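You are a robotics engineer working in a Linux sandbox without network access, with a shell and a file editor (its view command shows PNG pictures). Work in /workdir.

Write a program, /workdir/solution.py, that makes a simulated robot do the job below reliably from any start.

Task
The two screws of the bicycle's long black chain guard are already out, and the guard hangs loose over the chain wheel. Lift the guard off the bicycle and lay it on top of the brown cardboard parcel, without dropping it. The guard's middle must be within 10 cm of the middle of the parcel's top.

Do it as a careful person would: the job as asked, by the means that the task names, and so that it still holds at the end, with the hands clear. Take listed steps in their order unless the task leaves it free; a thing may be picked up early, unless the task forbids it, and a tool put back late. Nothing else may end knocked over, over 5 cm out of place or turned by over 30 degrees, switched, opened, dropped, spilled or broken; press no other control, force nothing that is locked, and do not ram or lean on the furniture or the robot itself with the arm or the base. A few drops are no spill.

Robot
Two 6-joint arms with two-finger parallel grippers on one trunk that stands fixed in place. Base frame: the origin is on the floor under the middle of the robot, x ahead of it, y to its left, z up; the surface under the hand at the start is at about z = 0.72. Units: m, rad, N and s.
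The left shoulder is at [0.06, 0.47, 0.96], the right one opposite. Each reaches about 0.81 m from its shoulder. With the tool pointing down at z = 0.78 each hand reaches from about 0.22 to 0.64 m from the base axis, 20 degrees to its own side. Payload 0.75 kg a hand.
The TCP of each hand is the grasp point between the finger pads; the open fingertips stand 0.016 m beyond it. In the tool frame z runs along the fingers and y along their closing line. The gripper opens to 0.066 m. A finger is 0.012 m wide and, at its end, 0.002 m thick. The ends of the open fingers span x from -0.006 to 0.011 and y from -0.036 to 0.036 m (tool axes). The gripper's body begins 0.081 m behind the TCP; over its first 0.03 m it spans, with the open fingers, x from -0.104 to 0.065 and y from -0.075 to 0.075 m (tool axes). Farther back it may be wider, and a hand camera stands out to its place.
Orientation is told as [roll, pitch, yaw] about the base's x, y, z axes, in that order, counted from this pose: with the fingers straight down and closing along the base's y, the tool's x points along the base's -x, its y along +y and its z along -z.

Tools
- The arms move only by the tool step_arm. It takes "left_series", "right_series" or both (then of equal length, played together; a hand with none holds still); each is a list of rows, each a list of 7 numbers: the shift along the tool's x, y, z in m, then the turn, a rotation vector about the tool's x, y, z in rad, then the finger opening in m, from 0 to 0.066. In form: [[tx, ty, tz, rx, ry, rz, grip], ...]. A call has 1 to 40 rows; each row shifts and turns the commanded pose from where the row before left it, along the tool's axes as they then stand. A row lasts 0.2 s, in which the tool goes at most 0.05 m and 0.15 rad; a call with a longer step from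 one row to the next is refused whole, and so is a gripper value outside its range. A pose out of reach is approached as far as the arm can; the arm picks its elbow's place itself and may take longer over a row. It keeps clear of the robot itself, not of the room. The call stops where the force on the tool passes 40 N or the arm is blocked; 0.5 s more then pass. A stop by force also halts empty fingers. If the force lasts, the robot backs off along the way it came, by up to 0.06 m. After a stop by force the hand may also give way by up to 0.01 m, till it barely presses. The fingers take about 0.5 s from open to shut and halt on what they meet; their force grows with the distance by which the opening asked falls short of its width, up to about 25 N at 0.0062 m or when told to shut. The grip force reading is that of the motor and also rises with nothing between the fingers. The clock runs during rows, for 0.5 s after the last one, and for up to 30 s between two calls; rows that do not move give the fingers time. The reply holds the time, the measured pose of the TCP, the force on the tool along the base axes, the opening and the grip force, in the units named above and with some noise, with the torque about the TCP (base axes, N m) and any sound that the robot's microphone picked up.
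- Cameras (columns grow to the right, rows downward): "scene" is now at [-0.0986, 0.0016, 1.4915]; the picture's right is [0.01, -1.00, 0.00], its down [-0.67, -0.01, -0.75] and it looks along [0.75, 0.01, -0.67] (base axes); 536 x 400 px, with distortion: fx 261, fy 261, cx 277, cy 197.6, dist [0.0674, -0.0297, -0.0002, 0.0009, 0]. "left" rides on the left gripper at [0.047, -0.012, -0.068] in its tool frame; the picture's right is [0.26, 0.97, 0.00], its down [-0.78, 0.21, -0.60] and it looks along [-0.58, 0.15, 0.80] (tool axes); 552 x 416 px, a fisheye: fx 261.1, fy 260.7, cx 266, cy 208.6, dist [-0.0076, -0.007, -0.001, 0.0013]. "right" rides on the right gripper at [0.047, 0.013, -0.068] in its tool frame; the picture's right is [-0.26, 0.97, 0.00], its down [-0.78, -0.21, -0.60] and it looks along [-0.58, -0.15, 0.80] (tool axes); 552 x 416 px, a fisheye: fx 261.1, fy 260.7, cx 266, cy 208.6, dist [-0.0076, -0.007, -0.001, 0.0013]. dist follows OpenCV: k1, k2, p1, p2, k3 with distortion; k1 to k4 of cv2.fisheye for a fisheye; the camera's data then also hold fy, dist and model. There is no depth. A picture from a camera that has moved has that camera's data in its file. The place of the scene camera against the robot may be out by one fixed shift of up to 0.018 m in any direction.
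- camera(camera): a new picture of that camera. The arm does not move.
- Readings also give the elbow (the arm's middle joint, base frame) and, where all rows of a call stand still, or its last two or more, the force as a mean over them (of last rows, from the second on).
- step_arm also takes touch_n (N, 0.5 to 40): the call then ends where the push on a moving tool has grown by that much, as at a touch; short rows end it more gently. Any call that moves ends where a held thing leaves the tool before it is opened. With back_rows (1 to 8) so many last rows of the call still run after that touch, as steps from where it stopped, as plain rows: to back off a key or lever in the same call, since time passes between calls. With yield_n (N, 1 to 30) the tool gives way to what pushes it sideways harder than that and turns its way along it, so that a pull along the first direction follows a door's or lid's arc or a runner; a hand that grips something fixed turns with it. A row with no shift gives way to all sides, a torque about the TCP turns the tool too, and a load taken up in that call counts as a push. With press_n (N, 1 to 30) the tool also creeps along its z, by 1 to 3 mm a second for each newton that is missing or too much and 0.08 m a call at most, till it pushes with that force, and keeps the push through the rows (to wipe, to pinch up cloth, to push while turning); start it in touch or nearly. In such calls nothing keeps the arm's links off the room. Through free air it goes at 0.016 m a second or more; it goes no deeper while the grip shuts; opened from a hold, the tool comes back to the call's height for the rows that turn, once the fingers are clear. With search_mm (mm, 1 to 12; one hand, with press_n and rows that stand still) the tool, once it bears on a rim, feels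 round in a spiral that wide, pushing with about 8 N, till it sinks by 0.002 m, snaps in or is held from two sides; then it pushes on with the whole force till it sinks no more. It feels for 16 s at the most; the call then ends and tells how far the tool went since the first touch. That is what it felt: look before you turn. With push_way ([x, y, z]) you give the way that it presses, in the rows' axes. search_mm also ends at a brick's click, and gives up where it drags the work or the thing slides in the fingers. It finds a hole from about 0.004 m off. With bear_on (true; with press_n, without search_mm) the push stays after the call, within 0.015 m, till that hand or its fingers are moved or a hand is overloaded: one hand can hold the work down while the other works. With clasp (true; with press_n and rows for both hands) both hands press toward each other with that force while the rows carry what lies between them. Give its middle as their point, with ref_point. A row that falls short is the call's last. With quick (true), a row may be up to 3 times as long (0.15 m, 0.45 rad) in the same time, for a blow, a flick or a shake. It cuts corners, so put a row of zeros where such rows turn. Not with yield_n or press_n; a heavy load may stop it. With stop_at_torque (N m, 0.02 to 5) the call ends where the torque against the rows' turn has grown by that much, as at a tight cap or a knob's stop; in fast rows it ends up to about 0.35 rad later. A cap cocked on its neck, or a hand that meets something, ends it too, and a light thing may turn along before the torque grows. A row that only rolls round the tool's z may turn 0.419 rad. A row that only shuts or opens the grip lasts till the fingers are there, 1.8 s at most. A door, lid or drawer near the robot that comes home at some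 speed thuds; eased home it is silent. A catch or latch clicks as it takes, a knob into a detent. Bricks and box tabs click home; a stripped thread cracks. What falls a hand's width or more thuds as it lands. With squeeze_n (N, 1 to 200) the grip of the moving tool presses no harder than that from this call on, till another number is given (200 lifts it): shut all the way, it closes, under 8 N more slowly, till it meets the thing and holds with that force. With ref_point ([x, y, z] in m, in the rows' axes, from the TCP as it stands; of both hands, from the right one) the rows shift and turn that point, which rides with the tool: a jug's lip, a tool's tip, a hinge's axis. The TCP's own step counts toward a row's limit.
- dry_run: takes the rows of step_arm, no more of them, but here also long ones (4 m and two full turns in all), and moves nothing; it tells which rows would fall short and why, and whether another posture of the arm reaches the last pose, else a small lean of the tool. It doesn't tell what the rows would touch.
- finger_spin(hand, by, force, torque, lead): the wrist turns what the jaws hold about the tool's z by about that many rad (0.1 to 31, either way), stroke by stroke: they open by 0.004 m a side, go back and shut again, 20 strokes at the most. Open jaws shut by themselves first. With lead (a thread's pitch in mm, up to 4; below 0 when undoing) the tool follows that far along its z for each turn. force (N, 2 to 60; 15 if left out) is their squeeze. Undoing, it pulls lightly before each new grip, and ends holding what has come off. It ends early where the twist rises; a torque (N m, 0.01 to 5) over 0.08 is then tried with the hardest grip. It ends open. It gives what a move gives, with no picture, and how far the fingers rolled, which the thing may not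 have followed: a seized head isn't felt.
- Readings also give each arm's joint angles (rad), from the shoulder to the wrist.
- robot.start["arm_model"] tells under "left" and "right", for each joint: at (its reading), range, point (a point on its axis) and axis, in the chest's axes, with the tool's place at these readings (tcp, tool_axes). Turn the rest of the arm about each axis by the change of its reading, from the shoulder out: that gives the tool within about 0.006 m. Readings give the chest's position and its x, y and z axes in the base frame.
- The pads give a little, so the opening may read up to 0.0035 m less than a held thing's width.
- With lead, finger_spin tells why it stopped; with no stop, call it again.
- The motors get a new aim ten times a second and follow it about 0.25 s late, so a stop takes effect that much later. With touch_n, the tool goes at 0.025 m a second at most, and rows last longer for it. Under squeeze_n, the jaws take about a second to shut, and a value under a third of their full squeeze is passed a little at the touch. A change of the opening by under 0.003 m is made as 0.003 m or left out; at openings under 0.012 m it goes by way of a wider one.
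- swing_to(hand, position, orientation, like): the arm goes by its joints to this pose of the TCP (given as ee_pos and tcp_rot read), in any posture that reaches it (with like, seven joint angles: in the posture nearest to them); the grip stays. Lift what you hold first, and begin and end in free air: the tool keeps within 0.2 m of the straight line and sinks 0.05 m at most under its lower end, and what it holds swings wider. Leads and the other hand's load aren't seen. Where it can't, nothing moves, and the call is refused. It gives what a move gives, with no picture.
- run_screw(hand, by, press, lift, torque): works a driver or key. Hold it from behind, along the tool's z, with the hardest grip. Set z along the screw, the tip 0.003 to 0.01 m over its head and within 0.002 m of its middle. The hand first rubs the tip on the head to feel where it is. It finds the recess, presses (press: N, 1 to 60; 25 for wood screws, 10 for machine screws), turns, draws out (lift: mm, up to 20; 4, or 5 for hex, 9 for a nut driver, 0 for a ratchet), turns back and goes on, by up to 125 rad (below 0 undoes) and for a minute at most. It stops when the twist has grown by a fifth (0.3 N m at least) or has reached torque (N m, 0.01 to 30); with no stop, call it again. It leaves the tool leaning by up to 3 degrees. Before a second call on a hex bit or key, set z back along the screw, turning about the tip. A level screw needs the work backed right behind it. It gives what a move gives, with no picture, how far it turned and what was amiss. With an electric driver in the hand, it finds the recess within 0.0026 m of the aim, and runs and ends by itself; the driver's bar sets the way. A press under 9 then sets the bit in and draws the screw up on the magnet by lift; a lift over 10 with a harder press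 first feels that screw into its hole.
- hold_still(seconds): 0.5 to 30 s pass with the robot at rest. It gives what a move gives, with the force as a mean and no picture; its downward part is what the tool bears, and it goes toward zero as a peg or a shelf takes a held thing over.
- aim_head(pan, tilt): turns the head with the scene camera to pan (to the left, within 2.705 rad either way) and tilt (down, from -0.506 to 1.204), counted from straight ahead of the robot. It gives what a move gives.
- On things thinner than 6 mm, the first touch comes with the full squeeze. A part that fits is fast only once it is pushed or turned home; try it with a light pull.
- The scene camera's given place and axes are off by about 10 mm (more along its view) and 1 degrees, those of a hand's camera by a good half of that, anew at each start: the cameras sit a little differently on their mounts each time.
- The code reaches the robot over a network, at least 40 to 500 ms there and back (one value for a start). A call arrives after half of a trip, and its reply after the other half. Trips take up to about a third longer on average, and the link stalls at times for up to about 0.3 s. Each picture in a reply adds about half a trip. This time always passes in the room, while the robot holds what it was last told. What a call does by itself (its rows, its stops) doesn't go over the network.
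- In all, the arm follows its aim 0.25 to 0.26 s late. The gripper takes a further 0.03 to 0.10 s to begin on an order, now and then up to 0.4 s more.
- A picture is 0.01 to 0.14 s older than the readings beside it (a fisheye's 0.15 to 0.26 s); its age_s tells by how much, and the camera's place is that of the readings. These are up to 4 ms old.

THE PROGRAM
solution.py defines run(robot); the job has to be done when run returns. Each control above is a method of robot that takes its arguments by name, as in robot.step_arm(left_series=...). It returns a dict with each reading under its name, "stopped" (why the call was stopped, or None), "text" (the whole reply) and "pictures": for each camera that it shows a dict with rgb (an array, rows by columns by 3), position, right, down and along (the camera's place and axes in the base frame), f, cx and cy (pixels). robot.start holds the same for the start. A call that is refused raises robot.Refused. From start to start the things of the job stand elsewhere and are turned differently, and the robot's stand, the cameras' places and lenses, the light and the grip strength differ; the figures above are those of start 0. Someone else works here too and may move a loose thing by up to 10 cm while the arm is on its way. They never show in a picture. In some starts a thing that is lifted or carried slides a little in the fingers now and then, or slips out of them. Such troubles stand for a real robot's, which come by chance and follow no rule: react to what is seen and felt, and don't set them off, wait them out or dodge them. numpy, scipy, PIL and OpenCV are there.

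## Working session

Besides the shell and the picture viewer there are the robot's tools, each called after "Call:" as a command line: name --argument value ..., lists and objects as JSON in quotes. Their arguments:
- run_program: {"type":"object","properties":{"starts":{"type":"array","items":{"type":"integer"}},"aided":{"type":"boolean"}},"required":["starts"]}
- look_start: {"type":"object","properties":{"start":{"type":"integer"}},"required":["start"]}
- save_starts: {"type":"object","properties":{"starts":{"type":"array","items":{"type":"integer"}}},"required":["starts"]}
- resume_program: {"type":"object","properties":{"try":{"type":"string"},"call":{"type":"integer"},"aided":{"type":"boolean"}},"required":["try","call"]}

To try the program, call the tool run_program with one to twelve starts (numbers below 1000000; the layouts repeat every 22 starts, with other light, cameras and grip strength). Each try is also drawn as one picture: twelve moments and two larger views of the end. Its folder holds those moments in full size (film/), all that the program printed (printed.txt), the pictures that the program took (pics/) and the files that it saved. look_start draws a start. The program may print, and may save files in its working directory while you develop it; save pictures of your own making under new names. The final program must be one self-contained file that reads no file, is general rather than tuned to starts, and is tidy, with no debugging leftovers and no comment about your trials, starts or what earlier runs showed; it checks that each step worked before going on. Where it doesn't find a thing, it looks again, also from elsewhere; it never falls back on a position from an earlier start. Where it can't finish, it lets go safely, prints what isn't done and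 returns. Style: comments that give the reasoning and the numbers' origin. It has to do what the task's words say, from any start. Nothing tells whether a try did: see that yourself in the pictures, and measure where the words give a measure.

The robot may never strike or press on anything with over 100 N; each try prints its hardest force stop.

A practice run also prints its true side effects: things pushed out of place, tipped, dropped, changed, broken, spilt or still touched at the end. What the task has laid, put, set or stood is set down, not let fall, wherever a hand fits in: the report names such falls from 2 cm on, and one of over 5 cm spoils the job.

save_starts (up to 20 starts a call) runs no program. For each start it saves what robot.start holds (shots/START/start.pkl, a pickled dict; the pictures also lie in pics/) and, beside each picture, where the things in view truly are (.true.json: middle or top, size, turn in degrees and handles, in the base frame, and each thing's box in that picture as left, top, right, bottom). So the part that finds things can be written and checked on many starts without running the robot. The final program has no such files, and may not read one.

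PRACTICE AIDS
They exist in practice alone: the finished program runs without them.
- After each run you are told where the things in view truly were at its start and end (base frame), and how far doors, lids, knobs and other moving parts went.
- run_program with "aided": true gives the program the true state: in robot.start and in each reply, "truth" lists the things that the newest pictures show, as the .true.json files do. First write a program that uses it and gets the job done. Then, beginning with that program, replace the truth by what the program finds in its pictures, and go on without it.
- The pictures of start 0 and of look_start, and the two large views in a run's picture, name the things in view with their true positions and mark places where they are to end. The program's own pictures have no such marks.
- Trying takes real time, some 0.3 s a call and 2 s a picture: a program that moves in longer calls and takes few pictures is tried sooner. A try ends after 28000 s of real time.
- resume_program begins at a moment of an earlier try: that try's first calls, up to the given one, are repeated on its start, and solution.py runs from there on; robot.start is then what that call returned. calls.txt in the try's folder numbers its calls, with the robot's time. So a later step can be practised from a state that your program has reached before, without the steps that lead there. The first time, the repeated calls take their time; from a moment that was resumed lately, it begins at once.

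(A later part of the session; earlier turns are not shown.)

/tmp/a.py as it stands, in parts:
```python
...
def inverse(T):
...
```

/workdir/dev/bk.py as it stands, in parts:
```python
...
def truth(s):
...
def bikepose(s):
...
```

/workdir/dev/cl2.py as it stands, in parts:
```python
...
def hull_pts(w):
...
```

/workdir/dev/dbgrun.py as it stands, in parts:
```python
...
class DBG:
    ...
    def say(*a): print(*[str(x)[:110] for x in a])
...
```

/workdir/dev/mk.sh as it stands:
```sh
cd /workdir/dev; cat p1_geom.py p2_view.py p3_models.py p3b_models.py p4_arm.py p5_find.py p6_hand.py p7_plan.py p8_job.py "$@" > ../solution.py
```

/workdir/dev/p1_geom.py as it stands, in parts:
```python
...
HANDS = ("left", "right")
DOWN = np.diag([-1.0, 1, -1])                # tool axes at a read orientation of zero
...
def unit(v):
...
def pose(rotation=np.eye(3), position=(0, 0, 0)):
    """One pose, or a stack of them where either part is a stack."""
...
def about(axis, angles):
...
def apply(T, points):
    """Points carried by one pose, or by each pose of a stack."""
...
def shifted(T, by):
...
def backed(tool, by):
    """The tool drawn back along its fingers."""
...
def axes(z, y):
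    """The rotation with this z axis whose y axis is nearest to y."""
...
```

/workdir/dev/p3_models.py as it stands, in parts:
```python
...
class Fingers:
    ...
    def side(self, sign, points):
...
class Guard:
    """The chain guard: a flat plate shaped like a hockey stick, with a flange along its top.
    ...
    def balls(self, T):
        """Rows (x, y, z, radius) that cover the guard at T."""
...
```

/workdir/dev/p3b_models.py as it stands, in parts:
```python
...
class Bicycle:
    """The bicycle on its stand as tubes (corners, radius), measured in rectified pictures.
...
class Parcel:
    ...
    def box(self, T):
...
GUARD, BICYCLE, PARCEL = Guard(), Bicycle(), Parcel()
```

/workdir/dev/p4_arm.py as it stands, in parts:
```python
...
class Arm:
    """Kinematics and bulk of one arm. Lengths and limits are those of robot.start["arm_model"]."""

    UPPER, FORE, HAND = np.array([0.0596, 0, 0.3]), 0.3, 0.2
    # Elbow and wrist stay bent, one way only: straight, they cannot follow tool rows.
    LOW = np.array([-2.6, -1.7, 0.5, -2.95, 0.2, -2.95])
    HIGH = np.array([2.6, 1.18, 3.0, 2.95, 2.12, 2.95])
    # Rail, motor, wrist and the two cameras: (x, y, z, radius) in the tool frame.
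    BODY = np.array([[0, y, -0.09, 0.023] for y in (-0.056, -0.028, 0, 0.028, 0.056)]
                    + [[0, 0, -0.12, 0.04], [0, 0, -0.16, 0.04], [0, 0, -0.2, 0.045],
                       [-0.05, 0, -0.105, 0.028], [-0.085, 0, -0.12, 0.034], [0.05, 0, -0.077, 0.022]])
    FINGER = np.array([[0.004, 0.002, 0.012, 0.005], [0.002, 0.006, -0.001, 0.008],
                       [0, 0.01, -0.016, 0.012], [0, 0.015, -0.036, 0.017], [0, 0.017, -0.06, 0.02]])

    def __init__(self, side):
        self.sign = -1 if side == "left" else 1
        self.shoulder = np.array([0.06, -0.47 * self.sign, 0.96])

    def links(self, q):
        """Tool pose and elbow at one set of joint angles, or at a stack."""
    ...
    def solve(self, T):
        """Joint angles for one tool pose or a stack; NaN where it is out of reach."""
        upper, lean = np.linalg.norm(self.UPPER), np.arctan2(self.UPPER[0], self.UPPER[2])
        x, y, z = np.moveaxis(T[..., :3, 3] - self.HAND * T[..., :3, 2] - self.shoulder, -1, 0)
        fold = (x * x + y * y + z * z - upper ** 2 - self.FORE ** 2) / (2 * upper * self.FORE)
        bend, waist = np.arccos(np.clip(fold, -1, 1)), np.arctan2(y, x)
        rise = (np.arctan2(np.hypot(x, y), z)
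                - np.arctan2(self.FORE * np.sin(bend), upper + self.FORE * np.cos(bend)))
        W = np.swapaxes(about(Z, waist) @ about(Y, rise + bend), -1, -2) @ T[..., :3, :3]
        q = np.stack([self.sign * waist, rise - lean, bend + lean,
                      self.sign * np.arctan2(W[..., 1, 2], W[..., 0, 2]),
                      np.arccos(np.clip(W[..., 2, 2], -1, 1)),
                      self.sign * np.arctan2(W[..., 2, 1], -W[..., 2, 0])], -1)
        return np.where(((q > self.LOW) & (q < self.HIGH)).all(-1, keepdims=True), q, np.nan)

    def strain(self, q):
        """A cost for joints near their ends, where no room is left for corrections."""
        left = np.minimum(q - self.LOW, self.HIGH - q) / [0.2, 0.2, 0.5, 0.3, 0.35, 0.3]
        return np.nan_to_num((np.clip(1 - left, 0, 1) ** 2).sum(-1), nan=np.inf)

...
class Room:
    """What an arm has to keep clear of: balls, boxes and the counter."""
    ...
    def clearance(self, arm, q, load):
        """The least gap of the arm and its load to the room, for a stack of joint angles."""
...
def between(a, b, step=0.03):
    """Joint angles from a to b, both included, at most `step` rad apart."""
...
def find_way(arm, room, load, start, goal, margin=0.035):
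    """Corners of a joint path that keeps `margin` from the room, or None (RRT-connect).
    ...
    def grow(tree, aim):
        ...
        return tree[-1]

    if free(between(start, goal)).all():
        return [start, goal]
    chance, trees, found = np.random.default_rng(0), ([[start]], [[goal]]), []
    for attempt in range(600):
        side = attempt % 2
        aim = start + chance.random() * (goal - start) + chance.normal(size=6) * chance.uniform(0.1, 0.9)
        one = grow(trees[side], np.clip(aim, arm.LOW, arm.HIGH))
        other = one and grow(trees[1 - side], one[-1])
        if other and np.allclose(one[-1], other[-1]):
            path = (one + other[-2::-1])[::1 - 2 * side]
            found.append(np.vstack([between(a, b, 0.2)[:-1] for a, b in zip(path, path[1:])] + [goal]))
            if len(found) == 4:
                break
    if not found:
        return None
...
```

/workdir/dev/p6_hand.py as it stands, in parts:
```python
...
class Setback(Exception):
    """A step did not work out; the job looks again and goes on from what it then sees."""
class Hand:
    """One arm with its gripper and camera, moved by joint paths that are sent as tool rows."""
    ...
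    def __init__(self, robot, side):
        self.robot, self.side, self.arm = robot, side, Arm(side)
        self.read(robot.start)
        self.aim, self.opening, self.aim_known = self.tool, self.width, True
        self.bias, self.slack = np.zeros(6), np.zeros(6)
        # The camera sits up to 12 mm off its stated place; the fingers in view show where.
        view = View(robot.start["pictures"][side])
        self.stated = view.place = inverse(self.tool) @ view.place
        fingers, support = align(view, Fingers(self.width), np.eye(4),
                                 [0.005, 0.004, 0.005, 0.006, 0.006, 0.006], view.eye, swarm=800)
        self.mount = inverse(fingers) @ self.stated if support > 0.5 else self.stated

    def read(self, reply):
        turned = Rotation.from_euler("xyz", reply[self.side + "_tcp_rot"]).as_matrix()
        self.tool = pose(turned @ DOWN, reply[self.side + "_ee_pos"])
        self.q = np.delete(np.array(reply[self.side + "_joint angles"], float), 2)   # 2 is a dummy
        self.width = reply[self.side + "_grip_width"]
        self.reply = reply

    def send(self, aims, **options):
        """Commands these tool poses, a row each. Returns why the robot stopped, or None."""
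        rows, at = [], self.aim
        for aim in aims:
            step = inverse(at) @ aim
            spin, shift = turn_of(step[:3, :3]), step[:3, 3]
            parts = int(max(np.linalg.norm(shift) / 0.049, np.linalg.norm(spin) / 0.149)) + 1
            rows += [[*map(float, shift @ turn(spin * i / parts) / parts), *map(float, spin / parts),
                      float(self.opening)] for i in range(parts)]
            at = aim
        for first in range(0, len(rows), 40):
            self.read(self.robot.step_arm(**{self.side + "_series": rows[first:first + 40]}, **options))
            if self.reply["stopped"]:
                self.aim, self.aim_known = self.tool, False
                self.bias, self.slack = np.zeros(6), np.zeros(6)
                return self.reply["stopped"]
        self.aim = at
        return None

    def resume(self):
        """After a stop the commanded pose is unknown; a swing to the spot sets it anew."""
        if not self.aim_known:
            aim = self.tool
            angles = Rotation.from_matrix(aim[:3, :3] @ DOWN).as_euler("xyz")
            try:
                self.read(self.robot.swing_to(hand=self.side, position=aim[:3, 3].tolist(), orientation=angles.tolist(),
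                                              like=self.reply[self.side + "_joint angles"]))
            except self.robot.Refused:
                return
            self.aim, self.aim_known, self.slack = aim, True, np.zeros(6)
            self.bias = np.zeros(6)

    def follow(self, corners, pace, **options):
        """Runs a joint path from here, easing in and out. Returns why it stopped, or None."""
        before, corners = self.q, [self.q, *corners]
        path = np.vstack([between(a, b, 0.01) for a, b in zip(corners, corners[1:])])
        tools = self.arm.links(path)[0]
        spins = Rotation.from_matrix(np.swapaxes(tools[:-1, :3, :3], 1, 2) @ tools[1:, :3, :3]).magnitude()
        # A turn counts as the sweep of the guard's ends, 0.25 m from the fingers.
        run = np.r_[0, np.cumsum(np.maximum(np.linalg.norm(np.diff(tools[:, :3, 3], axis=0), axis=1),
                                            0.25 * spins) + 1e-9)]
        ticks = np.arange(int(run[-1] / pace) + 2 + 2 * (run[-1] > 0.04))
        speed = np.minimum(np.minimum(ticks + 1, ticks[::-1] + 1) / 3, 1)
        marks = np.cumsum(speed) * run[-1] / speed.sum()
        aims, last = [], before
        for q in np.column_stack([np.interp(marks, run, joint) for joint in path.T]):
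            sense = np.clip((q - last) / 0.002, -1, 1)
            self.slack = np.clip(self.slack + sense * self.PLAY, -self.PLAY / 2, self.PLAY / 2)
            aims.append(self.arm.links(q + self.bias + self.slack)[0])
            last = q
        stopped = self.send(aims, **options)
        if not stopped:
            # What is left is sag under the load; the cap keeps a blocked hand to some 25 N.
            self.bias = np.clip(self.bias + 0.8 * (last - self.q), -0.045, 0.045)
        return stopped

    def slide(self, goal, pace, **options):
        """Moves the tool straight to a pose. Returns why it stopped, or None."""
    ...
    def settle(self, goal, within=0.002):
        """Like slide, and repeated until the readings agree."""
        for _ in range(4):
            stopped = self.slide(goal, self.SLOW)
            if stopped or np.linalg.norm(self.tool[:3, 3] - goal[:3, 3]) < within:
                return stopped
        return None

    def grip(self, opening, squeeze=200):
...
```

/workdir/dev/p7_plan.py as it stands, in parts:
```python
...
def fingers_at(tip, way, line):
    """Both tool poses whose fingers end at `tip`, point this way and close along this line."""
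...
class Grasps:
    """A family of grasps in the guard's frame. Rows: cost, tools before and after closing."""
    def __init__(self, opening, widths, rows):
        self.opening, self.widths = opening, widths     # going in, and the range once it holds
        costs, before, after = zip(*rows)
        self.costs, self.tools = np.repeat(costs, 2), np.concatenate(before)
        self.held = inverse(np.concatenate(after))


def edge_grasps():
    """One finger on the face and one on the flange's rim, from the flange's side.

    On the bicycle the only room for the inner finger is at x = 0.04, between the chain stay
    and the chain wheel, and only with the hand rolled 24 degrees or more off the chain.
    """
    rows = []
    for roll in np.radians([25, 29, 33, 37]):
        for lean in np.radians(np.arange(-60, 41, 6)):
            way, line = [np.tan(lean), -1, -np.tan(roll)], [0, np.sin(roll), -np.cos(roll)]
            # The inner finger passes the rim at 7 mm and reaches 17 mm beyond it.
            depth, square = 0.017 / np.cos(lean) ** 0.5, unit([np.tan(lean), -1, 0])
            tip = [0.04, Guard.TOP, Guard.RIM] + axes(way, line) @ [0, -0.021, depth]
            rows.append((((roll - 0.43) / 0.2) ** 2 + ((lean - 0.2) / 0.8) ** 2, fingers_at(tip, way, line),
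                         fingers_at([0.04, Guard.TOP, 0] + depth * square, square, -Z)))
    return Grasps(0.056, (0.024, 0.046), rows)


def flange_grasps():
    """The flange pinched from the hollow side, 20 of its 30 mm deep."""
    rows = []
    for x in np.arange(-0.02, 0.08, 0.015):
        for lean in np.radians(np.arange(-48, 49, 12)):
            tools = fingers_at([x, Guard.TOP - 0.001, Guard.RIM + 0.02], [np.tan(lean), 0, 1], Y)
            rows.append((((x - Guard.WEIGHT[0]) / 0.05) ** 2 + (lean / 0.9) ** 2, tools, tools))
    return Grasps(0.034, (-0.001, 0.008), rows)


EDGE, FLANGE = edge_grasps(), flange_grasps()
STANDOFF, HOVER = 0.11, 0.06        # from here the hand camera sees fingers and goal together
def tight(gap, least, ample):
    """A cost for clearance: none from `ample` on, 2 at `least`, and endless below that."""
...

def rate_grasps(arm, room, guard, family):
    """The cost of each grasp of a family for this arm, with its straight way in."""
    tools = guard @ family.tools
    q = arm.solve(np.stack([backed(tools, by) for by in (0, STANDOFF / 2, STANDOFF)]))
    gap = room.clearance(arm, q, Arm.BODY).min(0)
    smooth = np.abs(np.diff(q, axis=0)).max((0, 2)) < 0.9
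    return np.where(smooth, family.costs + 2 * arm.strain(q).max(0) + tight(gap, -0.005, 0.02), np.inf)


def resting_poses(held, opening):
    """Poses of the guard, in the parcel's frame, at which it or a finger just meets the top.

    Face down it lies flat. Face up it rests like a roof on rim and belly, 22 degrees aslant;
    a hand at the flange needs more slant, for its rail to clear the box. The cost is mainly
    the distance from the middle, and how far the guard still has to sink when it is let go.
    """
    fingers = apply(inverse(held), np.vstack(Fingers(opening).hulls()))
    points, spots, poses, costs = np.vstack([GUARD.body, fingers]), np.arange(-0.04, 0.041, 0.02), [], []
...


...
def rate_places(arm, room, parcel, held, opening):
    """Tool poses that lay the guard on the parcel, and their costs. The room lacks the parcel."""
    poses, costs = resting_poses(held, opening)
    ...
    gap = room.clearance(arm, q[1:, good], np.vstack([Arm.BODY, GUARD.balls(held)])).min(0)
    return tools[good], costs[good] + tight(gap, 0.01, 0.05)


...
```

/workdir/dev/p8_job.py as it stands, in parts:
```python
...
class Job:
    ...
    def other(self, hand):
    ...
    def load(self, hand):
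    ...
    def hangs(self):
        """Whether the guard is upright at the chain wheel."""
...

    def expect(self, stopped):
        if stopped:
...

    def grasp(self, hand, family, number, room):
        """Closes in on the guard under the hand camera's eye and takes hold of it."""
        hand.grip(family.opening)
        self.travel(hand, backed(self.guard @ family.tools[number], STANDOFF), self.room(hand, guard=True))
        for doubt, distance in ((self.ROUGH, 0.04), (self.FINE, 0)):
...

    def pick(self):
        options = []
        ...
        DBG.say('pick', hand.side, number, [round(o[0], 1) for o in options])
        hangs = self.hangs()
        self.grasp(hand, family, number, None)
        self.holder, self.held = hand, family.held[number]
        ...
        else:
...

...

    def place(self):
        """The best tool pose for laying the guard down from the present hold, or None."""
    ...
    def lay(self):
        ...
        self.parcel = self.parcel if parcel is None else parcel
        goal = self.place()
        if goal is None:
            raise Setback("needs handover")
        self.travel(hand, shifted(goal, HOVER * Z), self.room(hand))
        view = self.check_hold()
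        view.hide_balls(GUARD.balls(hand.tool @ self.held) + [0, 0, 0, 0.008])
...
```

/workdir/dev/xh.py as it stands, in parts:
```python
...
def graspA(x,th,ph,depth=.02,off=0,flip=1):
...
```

View /workdir/pics/a.jpg

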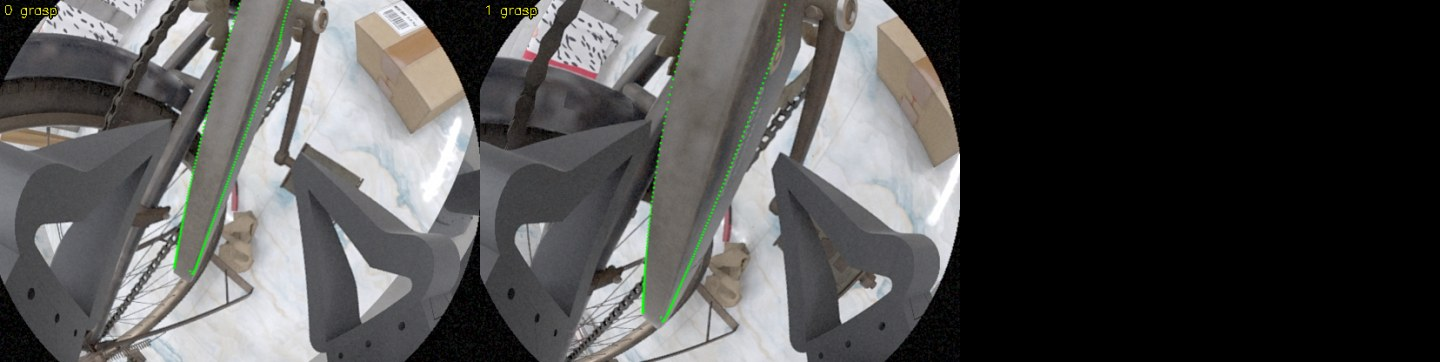

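View /workdir/runs/017_start0/film.png

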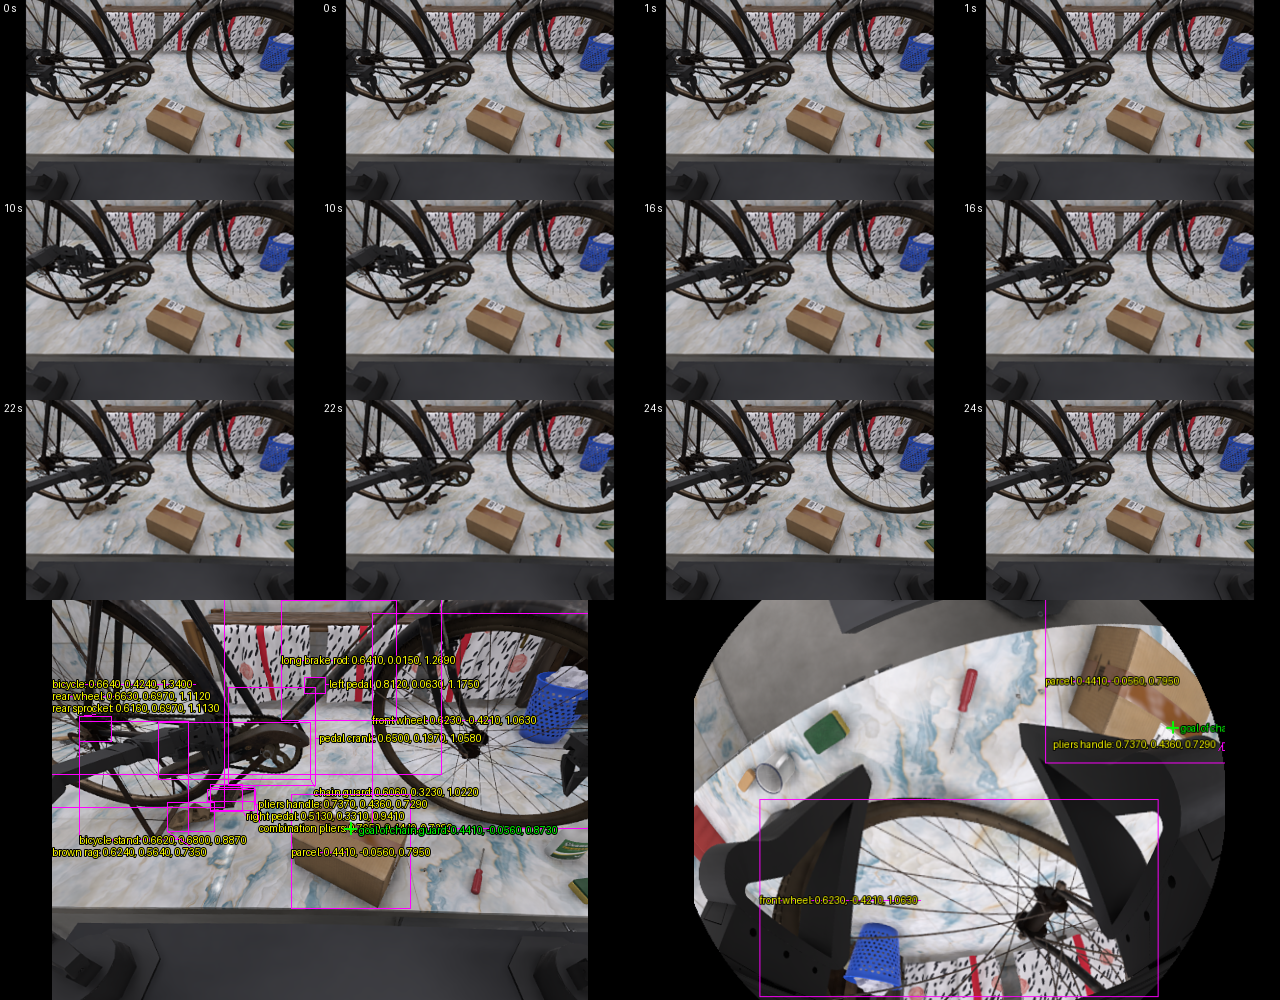

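```bash
cd /workdir/dev; cat > s5.py <<'E'
from cl2 import *
np.set_printoptions(linewidth=200,suppress=True,precision=2)
rng=np.random.default_rng(0);n=200000
th=rng.uniform(10,50,n);ph=rng.uniform(-70,10,n);ro=rng.uniform(-30,30,n);fl=rng.choice([1,-1],n);x=rng.uniform(.02,.07,n)
t,p,r=np.radians([th,ph,ro])
z=np.c_[np.sin(p)*np.cos(t),-np.cos(p)*np.cos(t),-np.sin(t)]
xx=unit(np.cross(np.c_[0*t,-z[:,2],z[:,1]],z));R=np.stack([xx,np.cross(z,xx),z],-1)@about(Z,r)
tip=np.c_[x,0*x+.0555,0*x-.0145]+R@[0,-.021,.019]
R=R*np.c_[fl,fl,0*x+1][:,None,:]
A=pose(R,tip)@pose(position=[-.003,0,-.017])
a=Arm('right');a.LOW=a.LOW.copy();a.LOW[2]=.55
T=bikepose(5)@Bicycle.HANGING@A;q=a.solve(T);ok=np.where(~np.isnan(q[:,0]))[0]
mis=np.degrees(np.arccos(np.abs(R[:,2,1])));yaw=np.degrees(np.arcsin(R[:,0,1]*fl))
ok=ok[mis[ok]<40];print(len(ok));ok=ok[:5000]
H=hull_pts(.056);fing=H[:-2100:3];body=H[-2100::3]
bb=BICYCLE.balls(inverse(Bicycle.HANGING));bt=cKDTree(bb[:,:3])
gp=np.vstack([GUARD.sheet[:,0],GUARD.bend[:,0]+.004*GUARD.bend[:,2],GUARD.bend[:,0]+.005*Z,GUARD.inside]);gt=cKDTree(gp);rows=[]
for i in ok:
    F=apply(A[i],fing);Bd=apply(A[i],body);d,j=bt.query(F);d2,j2=bt.query(Bd)
    rows.append([th[i],ph[i],ro[i],fl[i],1000*x[i],mis[i],yaw[i],1000*(d-bb[j,3]).min(),1000*(d2-bb[j2,3]).min(),1000*gt.query(F)[0].min(),1000*gt.query(Bd)[0].min(),q[i,2],q[i,4],q[i,5]])
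rows=np.array(rows);print('th ph ro fl x mis yaw fing-bike body-bike fing-guard body-guard q2 q4 q5')
for f in (1,-1):
  g=rows[(rows[:,3]==f)&(rows[:,7]>-3)&(rows[:,8]>3)&(rows[:,9]>1.5)&(rows[:,10]>6)];print(len(g));print(g[np.argsort(g[:,5])[:14]].round(1))
for ph0,th0,f in ((12,25,1),(6,25,-1),(12,25,-1)):
    from xh_ import graspA
    A0=graspA(.04,th0,ph0,.017,.021,f);F=apply(A0,fing);d,j=bt.query(F);print(ph0,th0,f,(d-bb[j,3]).min(),gt.query(F)[0].min())
E
(echo "from data import *"; cat xh.py) > xh_.py; python3 s5.py
```

```text
8061
th ph ro fl x mis yaw fing-bike body-bike fing-guard body-guard q2 q4 q5
4
[[ 30.5 -57.8  24.5   1.   36.3  33.5  16.5   2.6  14.8   1.8   7.1   0.6   1.1   2.9]
 [ 34.4 -55.2  24.3   1.   44.1  37.1  17.6   5.3  21.9   2.9   9.    0.6   1.1   2.9]
 [ 33.1 -58.2  22.5   1.   33.6  37.6  15.6   1.7  18.7   2.6   7.3   0.6   1.1   2.9]
 [ 34.9 -54.4  20.2   1.   45.7  38.9  14.9   5.1  23.8   3.9   6.    0.6   1.2   2.9]]
0
[]
12 25 1 0.004405779681413181 0.007967982674009078
6 25 -1 0.00520098243412373 0.008392673219055393
12 25 -1 0.005326808671032858 0.008524708940427528
```

```bash
cd /workdir/dev; python3 - <<'E'
import pickle
st=pickle.load(open('../shots/5/start.pkl','rb'))
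m=st['arm_model']['right'];print([j['range'] for j in m['joints']] if 'joints' in m else m)
E
sed -i 's/R@\[0,-.021,.019\]/R@[0,-.027,.019]/; s/hull_pts(.056)/hull_pts(.066)/; s/a.LOW\[2\]=.55/a.LOW[2]=.5;a.HIGH=a.HIGH.copy();a.HIGH[5]=3.1;a.LOW[5]=-3.1/; s/ok=ok\[:5000\]/ok=ok[:9000]/' s5.py; python3 s5.py | head -40
```

```text
{'at': [-0.00035, -0.33702, 0.0, 1.58441, -0.00157, 1.90014, -0.00244], 'range': [[-3.05433, 3.05433], [-1.81514, 1.22173], [0.0, 0.0], [0.03491, 3.10669], [-3.05433, 3.05433], [-1.8326, 2.19911], [-3.05433, 3.05433]], 'point': [[0.06, -0.47, -0.048], [0.06, -0.47, 0.0], [0.06, -0.47, 0.0], [0.017, -0.47, 0.3028], [0.2067, -0.47, 0.3664], [0.3015, -0.4701, 0.3981], [0.3008, -0.4702, 0.2934]], 'axis': [[0.0, 0.0, 1.0], [0.0003, 1.0, 0.0], [0.0, 0.0, 0.0], [0.0003, 1.0, 0.0], [0.9482, -0.0003, 0.3177], [0.0008, 1.0, -0.0014], [-0.0061, -0.0014, -1.0]], 'slides': [False, False, False, False, False, False, False], 'tcp': [0.3003, -0.4704, 0.1984], 'tool_axes': [[-1.0, -0.0009, 0.0053], [-0.0009, 1.0, -0.0014], [-0.0053, -0.0014, -1.0]]}
10453
th ph ro fl x mis yaw fing-bike body-bike fing-guard body-guard q2 q4 q5
142
[[ 17.5 -58.5  29.1   1.   42.9  17.8  16.4  -2.3   4.2   2.    9.5   0.5   1.2   3. ]
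 [ 17.9 -58.4  27.6   1.   60.5  18.   15.8  -1.8   3.7   1.6   8.7   0.7   1.1   3. ]
 [ 18.1 -57.9  28.8   1.   45.8  18.2  16.6  -1.1   5.1   1.9  10.    0.5   1.2   3. ]
 [ 18.1 -57.9  28.6   1.   60.5  18.3  16.5  -1.9   4.3   1.8  10.2   0.7   1.1   3. ]
 [ 18.1 -57.8  29.    1.   60.8  18.3  16.7  -1.9   4.5   1.8  10.8   0.7   1.1   3.1]
 [ 18.4 -59.6  28.2   1.   37.4  18.4  15.7  -2.1   4.5   1.9   7.8   0.6   1.1   3. ]
 [ 18.4 -56.1  29.4   1.   65.5  18.8  17.6  -2.9   6.5   1.8  13.    0.7   1.2   3.1]
 [ 19.1 -59.3  29.    1.   39.6  19.1  16.4  -1.4   5.1   1.9   9.2   0.6   1.1   3. ]
 [ 19.2 -58.2  29.2   1.   52.5  19.3  16.9   0.2   5.8   1.9  10.4   0.7   1.1   3. ]
 [ 19.3 -58.6  28.4   1.   37.2  19.3  16.4  -0.7   6.4   1.6   9.3   0.5   1.1   3. ]
 [ 19.3 -60.8  28.6   1.   45.1  19.4  15.7  -1.7   4.4   1.9   7.9   0.7   1.    3. ]
 [ 19.7 -59.4  28.5   1.   48.2  19.7  16.2  -0.7   6.    2.1   8.9   0.7   1.1   3. ]
 [ 20.1 -59.5  29.5   1.   39.3  20.1  16.8  -0.5   6.2   1.9   9.5   0.6   1.1   3. ]
 [ 20.3 -56.   28.9   1.   55.3  20.4  17.7  -0.5   7.8   1.7  13.1   0.6   1.2   3. ]]
0
[]
12 25 1 0.00414587062113898 0.012938873251216908
6 25 -1 0.0037169927578035635 0.013211269658825582
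12 25 -1 0.004768656760953878 0.013163050383664087
```

```bash
cd /workdir/dev; python3 - <<'E'
s=open('p4_arm.py').read()
s=s.replace('''    """Kinematics and bulk of one arm. Lengths and limits are those of robot.start["arm_model"]."""
''','''    """Kinematics and bulk of one arm with its wrist bent one way (`bend` is 1 or -1).

    Lengths and limits are those of robot.start["arm_model"], the limits less about 0.1 rad.
    """
''')
s=s.replace('''    # Elbow and wrist stay bent, one way only: straight, they cannot follow tool rows.
    LOW = np.array([-2.6, -1.7, 0.5, -2.95, 0.2, -2.95])
''','''    LOW = np.array([-2.6, -1.7, 0.45, -2.95, -1.75, -2.95])
''')
s=s.replace('''    # Rail, motor''','''    STRAIGHT = 0.2                  # with less bend than this the wrist cannot follow tool rows
    # Rail, motor''')
s=s.replace('''    def __init__(self, side):
        self.sign = -1 if side == "left" else 1
        self.shoulder = np.array([0.06, -0.47 * self.sign, 0.96])
''','''    def __init__(self, side, bend=1):
        self.sign, self.bend = -1 if side == "left" else 1, bend
        self.shoulder = np.array([0.06, -0.47 * self.sign, 0.96])
        self.low, self.high = self.LOW.copy(), self.HIGH.copy()
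        (self.low if bend > 0 else self.high)[4] = bend * self.STRAIGHT
''')
a=s.index('        bend, waist =');b=s.index('    def strain')
s=s[:a]+'''        fold, waist = np.arccos(np.clip(fold, -1, 1)), np.arctan2(y, x)
        rise = (np.arctan2(np.hypot(x, y), z)
                - np.arctan2(self.FORE * np.sin(fold), upper + self.FORE * np.cos(fold)))
        W = self.bend * np.swapaxes(about(Z, waist) @ about(Y, rise + fold), -1, -2) @ T[..., :3, :3]
        q = np.stack([self.sign * waist, rise - lean, fold + lean,
                      self.sign * np.arctan2(W[..., 1, 2], W[..., 0, 2]),
                      self.bend * np.arccos(np.clip(self.bend * W[..., 2, 2], -1, 1)),
                      self.sign * np.arctan2(W[..., 2, 1], -W[..., 2, 0])], -1)
        return np.where(((q > self.low) & (q < self.high)).all(-1, keepdims=True), q, np.nan)

'''+s[b:]
s=s.replace('np.minimum(q - self.LOW, self.HIGH - q)','np.minimum(q - self.low, self.high - q)')
s=s.replace('''        one = grow(trees[side], np.clip(aim, arm.LOW, arm.HIGH))''','''        one = grow(trees[side], np.clip(aim, np.minimum(arm.low, ends.min(0)), np.maximum(arm.high, ends.max(0))))''')
open('p4_arm.py','w').write(s)

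s=open('p6_hand.py').read()
s=s.replace('''        self.robot, self.side, self.arm = robot, side, Arm(side)
''','''        self.robot, self.side, self.arms = robot, side, [Arm(side, 1), Arm(side, -1)]
''')
s=s.replace('''        self.aim, self.opening, self.aim_known = self.tool, self.width, True
''','''        self.aim, self.opening = self.tool, self.width
''')
s=s.replace('''        self.width = reply[self.side + "_grip_width"]
        self.reply = reply
''','''        self.arm, self.width = self.arms[int(self.q[4] < 0)], reply[self.side + "_grip_width"]
        self.reply = reply
''')
s=s.replace('''                self.aim, self.aim_known = self.tool, False
                self.bias, self.slack = np.zeros(6), np.zeros(6)
''','''                # A stop makes the measured pose the commanded one.
                self.aim, self.bias, self.slack = self.tool, np.zeros(6), np.zeros(6)
''')
a=s.index('    def resume');b=s.index('    def follow')
s=s[:a]+'''    def swing(self, q):
        """Goes to nearby joint angles by the joints, as a nearly straight wrist needs it."""
        aim = self.arm.links(q + self.bias)[0]
        angles = Rotation.from_matrix(aim[:3, :3] @ DOWN).as_euler("xyz")
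        self.read(self.robot.swing_to(hand=self.side, position=aim[:3, 3].tolist(), orientation=angles.tolist(),
                                      like=np.insert(q, 2, 0).tolist()))
        self.aim, self.slack = self.tool if self.reply["stopped"] else aim, np.zeros(6)
        return self.reply["stopped"]

    def travel(self, corners, pace):
        """Like follow, for a path on which the wrist may pass from one bend to the other."""
        path = np.vstack([between(a, b) for a, b in zip(corners, corners[1:])])
        straight = np.abs(path[:, 4]) < 0.95 * Arm.STRAIGHT
        for run in np.split(np.arange(len(path)), np.flatnonzero(np.diff(straight)) + 1):
            if straight[run[0]]:
                stopped = self.swing(path[min(run[-1] + 2, len(path) - 1)])
            else:
                stopped = self.follow(path[run[min(2, len(run) - 1):]], pace)
            if stopped:
                return stopped
        return None

'''+s[b:]
s=s.replace('''        """Like slide, and repeated until the readings agree."""
        for _ in range(4):
            stopped = self.slide(goal, self.SLOW)
            if stopped or np.linalg.norm(self.tool[:3, 3] - goal[:3, 3]) < within:
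                return stopped
        return None
''','''        """Like slide, and repeated for as long as that brings the readings nearer."""
        before = np.inf
        while True:
            stopped = self.slide(goal, self.SLOW)
            short = np.linalg.norm(self.tool[:3, 3] - goal[:3, 3])
            if stopped or not within < short < 0.75 * before:
                return stopped
            before = short
''')
open('p6_hand.py','w').write(s)

s=open('p7_plan.py').read()
a=s.index('def edge_grasps');b=s.index('def flange_grasps')
s=s[:a]+'''def edge_grasps():
    """One finger on the face and one on the flange's rim, from the flange's side.

    On the bicycle the only room for the inner finger is at x = 0.04, between the chain stay
    and the chain wheel, and only with the hand tilted well off the chain. The camera has to
    look towards the nose: the plain tail does not show where along the guard the hand is.
    """
    rows = []
    for tilt in np.radians([22, 25, 29, 33]):
        for lean in np.radians(np.arange(-60, 41, 4)):
            square = np.array([np.sin(lean), -np.cos(lean), 0])
            way = np.cos(tilt) * square - np.sin(tilt) * Z
            line = -np.cos(tilt) * Z - np.sin(tilt) * np.minimum(square, 0)
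            # The inner finger passes the rim at 7 mm and reaches 17 mm beyond it.
            depth = 0.017 / np.cos(lean) ** 0.3
            tip = [0.04, Guard.TOP, Guard.RIM] + axes(way, line) @ [0, -0.022, depth]
            rows.append((((tilt - 0.44) / 0.15) ** 2 + ((lean - 0.2) / 0.8) ** 2, fingers_at(tip, way, line)[:1],
                         fingers_at([0.04, Guard.TOP, 0] + depth * square, square, -Z)[:1]))
    return Grasps(0.058, (0.024, 0.048), rows)


'''+s[b:]
s=s.replace('np.repeat(costs, 2)','np.repeat(costs, len(before[0]))')
a=s.index('def rate_grasps');b=s.index('def resting_poses')
s=s[:a]+'''def rate_grasps(arm, room, guard, family):
    """The cost of each grasp of a family for this arm, with its straight way in."""
    tools = guard @ family.tools
    q = arm.solve(np.stack([backed(tools, by) for by in (0, STANDOFF / 2, STANDOFF)]))
    gap = room.clearance(arm, q, Arm.BODY).min(0)
    smooth = np.abs(np.diff(q, axis=0)).max((0, 2)) < 0.9
    return np.where(smooth, family.costs + 2 * arm.strain(q).max(0) + tight(gap, -0.008, 0.02), np.inf)


'''+s[b:]
s=s.replace('''    """Tool poses that lay the guard on the parcel, and their costs. The room lacks the parcel."""''','''    """Joint angles that lay the guard on the parcel, and their costs. The room lacks the parcel."""''')
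s=s.replace('''    return tools[good], costs[good]''','''    return q[1, good], costs[good]''')
open('p7_plan.py','w').write(s)
E
cat > tp.py <<'E'
from bk import *
import time
np.set_printoptions(linewidth=200,suppress=True,precision=1)
def desc(T):
    z=T[:3,2];return f'th{np.degrees(np.arcsin(-z[2])):.0f} ph{np.degrees(np.arctan2(z[0],-z[1])):.0f}'
for s in map(int,sys.argv[1:]):
    B=bikepose(s);t=truth(s)['parcel'];P=pose(about(Z,np.radians(t['yaw'])),[*t['centre'][:2],.87]);G=B@Bicycle.HANGING
    bb=BICYCLE.balls(B);room=Room(np.vstack([bb,GUARD.balls(G)]),[PARCEL.box(P)]);bare=Room(bb)
    for h in HANDS:
      o=''
      for b in (1,-1):
        a=Arm(h,b);c=rate_grasps(a,room,G,EDGE);k=c.argmin()
        if np.isfinite(c[k]): o+=f' {desc(EDGE.tools[k])} c{c[k]:.1f} {a.solve(G@EDGE.tools[k])[2:]}';I=EDGE.held[k]
      if o:
       for b in (1,-1):
        a=Arm(h,b);q,pc=rate_places(a,bare,P,I,.03)
        if len(pc) and np.isfinite(pc.min()):
            j=pc.argmin();g=a.links(q[j])[0]@I;o+=f' | c{pc[j]:.1f} off{1000*np.linalg.norm(g[:2,3]-P[:2,3]):.0f} roll{np.degrees(np.arccos(np.clip(g[2,2],-1,1))):.0f} {q[j][2:]}'
       print(s,h,o)
E
python3 tp.py 0 1 2 3 4 5 6 7 11 12 15 16 17 18 19
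```

```text
0 left  th25 ph12 c0.0 [ 1.6  0.7  0.6 -1.8] th25 ph12 c0.0 [ 1.6 -2.4 -0.6  1.4] | c1.0 off20 roll24 [ 1.8 -2.   0.6 -2.4] | c0.6 off0 roll29 [ 1.6  1.6 -0.7  0.3]
1 left  th25 ph12 c0.0 [ 1.3 -0.2  0.5 -0.7] th25 ph-8 c0.3 [ 0.9  2.7 -1.   2.6] | c5.1 off45 roll34 [ 0.6 -0.4  0.5  2.2] | c2.9 off45 roll29 [ 0.8  2.1 -0.6 -0.2]
1 right  th33 ph-60 c4.2 [ 0.6 -0.3  0.7  2.6] th33 ph-60 c5.3 [ 0.6  2.9 -0.7 -0.6] | c1.7 off20 roll39 [1.8 1.  1.6 1.6] | c2.7 off20 roll44 [ 2.1 -2.  -1.4 -1.7]
2 left  th25 ph4 c0.0 [ 1.7  0.2  0.5 -1.2] th25 ph12 c0.1 [ 1.8 -2.6 -0.5  1.6] | c3.3 off45 roll24 [ 1.6 -1.4  1.  -2.7] | c0.9 off20 roll29 [ 1.2  2.  -1.2  0.2]
3 left  th25 ph16 c0.0 [ 0.9  0.5  0.7 -1.4] th25 ph16 c0.0 [ 0.9 -2.6 -0.7  1.7] | c2.0 off0 roll39 [ 1.  -0.9  0.7  2.6] | c1.2 off20 roll34 [ 0.9  2.1 -0.9 -0.2]
4 left  th25 ph12 c0.0 [ 1.2  0.1  0.6 -0.9] th22 ph20 c0.4 [ 1.3 -2.7 -0.5  1.9] | c2.6 off0 roll44 [ 0.9 -0.9  1.   2.6] | c1.8 off0 roll29 [ 1.2  1.8 -0.8  0. ]
5 right  th29 ph-60 c3.9 [ 0.7  2.4 -1.   0. ] | c1.8 off0 roll44 [ 1.5 -1.   1.7  0. ] | c2.8 off40 roll44 [ 2.  -1.8 -1.3 -1.5]
6 left  th25 ph12 c0.0 [ 1.3  0.6  0.6 -1.5] th25 ph12 c0.0 [ 1.3 -2.6 -0.6  1.6] | c0.9 off0 roll34 [1.  1.  0.6 0.2] | c0.6 off0 roll29 [ 1.3  1.7 -0.5  0.1]
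7 left  th25 ph20 c0.0 [ 0.9 -0.9  0.9  0.3] th25 ph28 c0.2 [ 1.1  2.1 -0.7 -2.7]
11 left  th25 ph4 c0.0 [ 1.5 -0.1  0.6 -0.8] th25 ph-16 c0.4 [ 1.2  2.7 -1.   2.5] | c2.5 off28 roll24 [ 1.4 -1.6  0.7 -2.6] | c1.7 off20 roll34 [ 1.2  1.9 -0.6  0.2]
12 left  th25 ph12 c0.0 [ 1.3 -0.2  0.5 -0.7] th25 ph-8 c0.3 [ 0.9  2.7 -1.   2.6] | c3.6 off45 roll44 [ 0.9 -0.5  0.7  2.4] | c3.3 off40 roll29 [ 1.3  1.7 -0.5  0.2]
12 right  th33 ph-60 c4.2 [ 0.6 -0.3  0.7  2.6] th33 ph-60 c5.3 [ 0.6  2.9 -0.7 -0.6] | c1.7 off0 roll44 [ 1.5 -1.1  1.6 -0. ] | c3.3 off57 roll29 [ 2.4 -0.7 -1.1 -1.8]
15 left  th25 ph4 c0.0 [ 1.7  0.2  0.5 -1.2] th25 ph12 c0.1 [ 1.8 -2.6 -0.5  1.6] | c3.8 off28 roll29 [ 2.  -1.9  0.6 -2.5] | c3.3 off28 roll34 [ 1.7  1.8 -0.8  0.2]
16 left  th25 ph4 c0.0 [ 1.7  0.2  0.5 -1.2] th25 ph12 c0.1 [ 1.8 -2.6 -0.5  1.6] | c2.0 off28 roll34 [ 1.5 -0.9  1.6 -2.6] | c1.8 off28 roll34 [ 2.1  1.4 -0.6  0.5]
17 left  th25 ph12 c0.0 [ 1.1  0.3  0.6 -1.2] th25 ph20 c0.0 [ 1.2 -2.6 -0.5  1.7] | c4.5 off40 roll8 [ 0.8 -2.4  0.4 -2.3] | c4.5 off40 roll8 [ 0.8  0.7 -0.4  0.8]
18 left  th25 ph12 c0.0 [ 1.1  0.3  0.6 -1.2] th25 ph20 c0.0 [ 1.2 -2.6 -0.5  1.7] | c2.4 off40 roll8 [ 1.  -2.2  0.5 -2.4] | c2.2 off40 roll24 [ 0.9  1.8 -0.4 -0.2]
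19 left  th25 ph12 c0.0 [ 1.  -0.   0.6 -0.8] th22 ph24 c0.5 [ 1.1 -2.7 -0.5  1.9] | c5.4 off45 roll34 [ 0.7 -0.5  0.4  1.9] | c5.4 off45 roll29 [ 0.7  2.1 -0.6 -0.5]
```

```bash
cd /workdir/dev; python3 - <<'E'
s=open('p8_job.py').read()
a=s.index('    def travel');b=s.index('    def expect')
s=s[:a]+'''    def travel(self, hand, arm, goal, room):
        """Takes a hand round the obstacles to a tool pose, with the wrist bent as in `arm`."""
        joints = arm.solve(goal)
        way = None if np.isnan(joints).any() else find_way(arm, room, self.load(hand), hand.q, joints)
        if way is None:
            raise Setback("there is no free way for the arm")
        DBG.say('way', len(way), np.round(way[0], 1), np.round(way[-1], 1))
        self.expect(hand.travel(way, Hand.STEADY if hand is self.holder else Hand.FAST))

'''+s[b:]
s=s.replace('def grasp(self, hand, family, number, room):','def grasp(self, hand, arm, family, number):')
s=s.replace('self.travel(hand, backed(','self.travel(hand, arm, backed(')
a=s.index('    def pick');b=s.index('        hangs = self.hangs()')
s=s[:a]+'''    def places(self, hand, held, width, start):
        """Rows (cost, arm, joints): the best way to lay the guard down for each wrist bend."""
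        rows = []
        for arm in hand.arms:
            joints, costs = rate_places(arm, self.room(hand, parcel=False), self.parcel, held, width)
            costs = costs + effort(start, joints)
            if np.isfinite(costs).any():
                rows.append((costs.min(), arm, joints[costs.argmin()]))
        return sorted(rows, key=lambda row: row[0])

    def pick(self):
        options = []
        for hand in self.hands:
            room = self.room(hand, guard=True)
            for arm, family in product(hand.arms, [EDGE] if self.hangs() else [FLANGE]):
                joints = arm.solve(self.guard @ family.tools)
                costs = rate_grasps(arm, room, self.guard, family) + 0.5 * effort(hand.q, joints)
                number = np.nan_to_num(costs, nan=np.inf).argmin()
                if np.isfinite(costs[number]):
                    later = [row[0] for row in self.places(hand, family.held[number], 0.03, joints[number])]
                    options.append((costs[number] + 0.5 * min(later + [6]), hand, arm, family, number))
        if not options:
            raise Setback("no hand can get at the guard")
        _, hand, arm, family, number = min(options, key=lambda option: option[0])
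        DBG.say('pick', hand.side, arm.bend, number, np.round([o[0] for o in options], 1))
'''+s[b:]
s=s.replace('self.grasp(hand, family, number, None)','self.grasp(hand, arm, family, number)')
a=s.index('    def place(self');b=s.index('    def lay')
s=s[:a]+s[b:]
s=s.replace('''        goal = self.place()
        if goal is None:
            raise Setback("needs handover")
        self.travel(hand, shifted(goal, HOVER * Z), self.room(hand))
''','''        places = self.places(hand, self.held, hand.width, hand.q)
        if not places:
            raise Setback("needs handover")
        cost, arm, joints = places[0]
        DBG.place(self, arm.links(joints)[0], cost)
        self.travel(hand, arm, shifted(arm.links(joints)[0], HOVER * Z), self.room(hand))
''')
s=s.replace('''        goal = self.place()
''','''        cost, arm, joints = self.places(hand, self.held, hand.width, joints)[0]
        goal = arm.links(joints)[0]
        DBG.place(self, goal, cost)
        self.travel(hand, arm, shifted(goal, 0.04 * Z), self.room(hand))
''')
open('p8_job.py','w').write(s)
s=open('p7_plan.py').read()
s=s.replace('''def rate_grasps''','''def effort(start, joints):
    """A cost for the way between two postures."""
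    return 0.2 * np.abs(joints - start).sum(-1) + 0.3 * (joints[..., 4] * start[..., 4] < 0)


def rate_grasps''')
open('p7_plan.py','w').write(s)
s=open('p1_geom.py').read()
s='from itertools import product\n\n'+s
open('p1_geom.py','w').write(s)
E
sh mk.sh dbgrun.py; cd ..; python3 -c "import solution"
```

```text
(no output)
```

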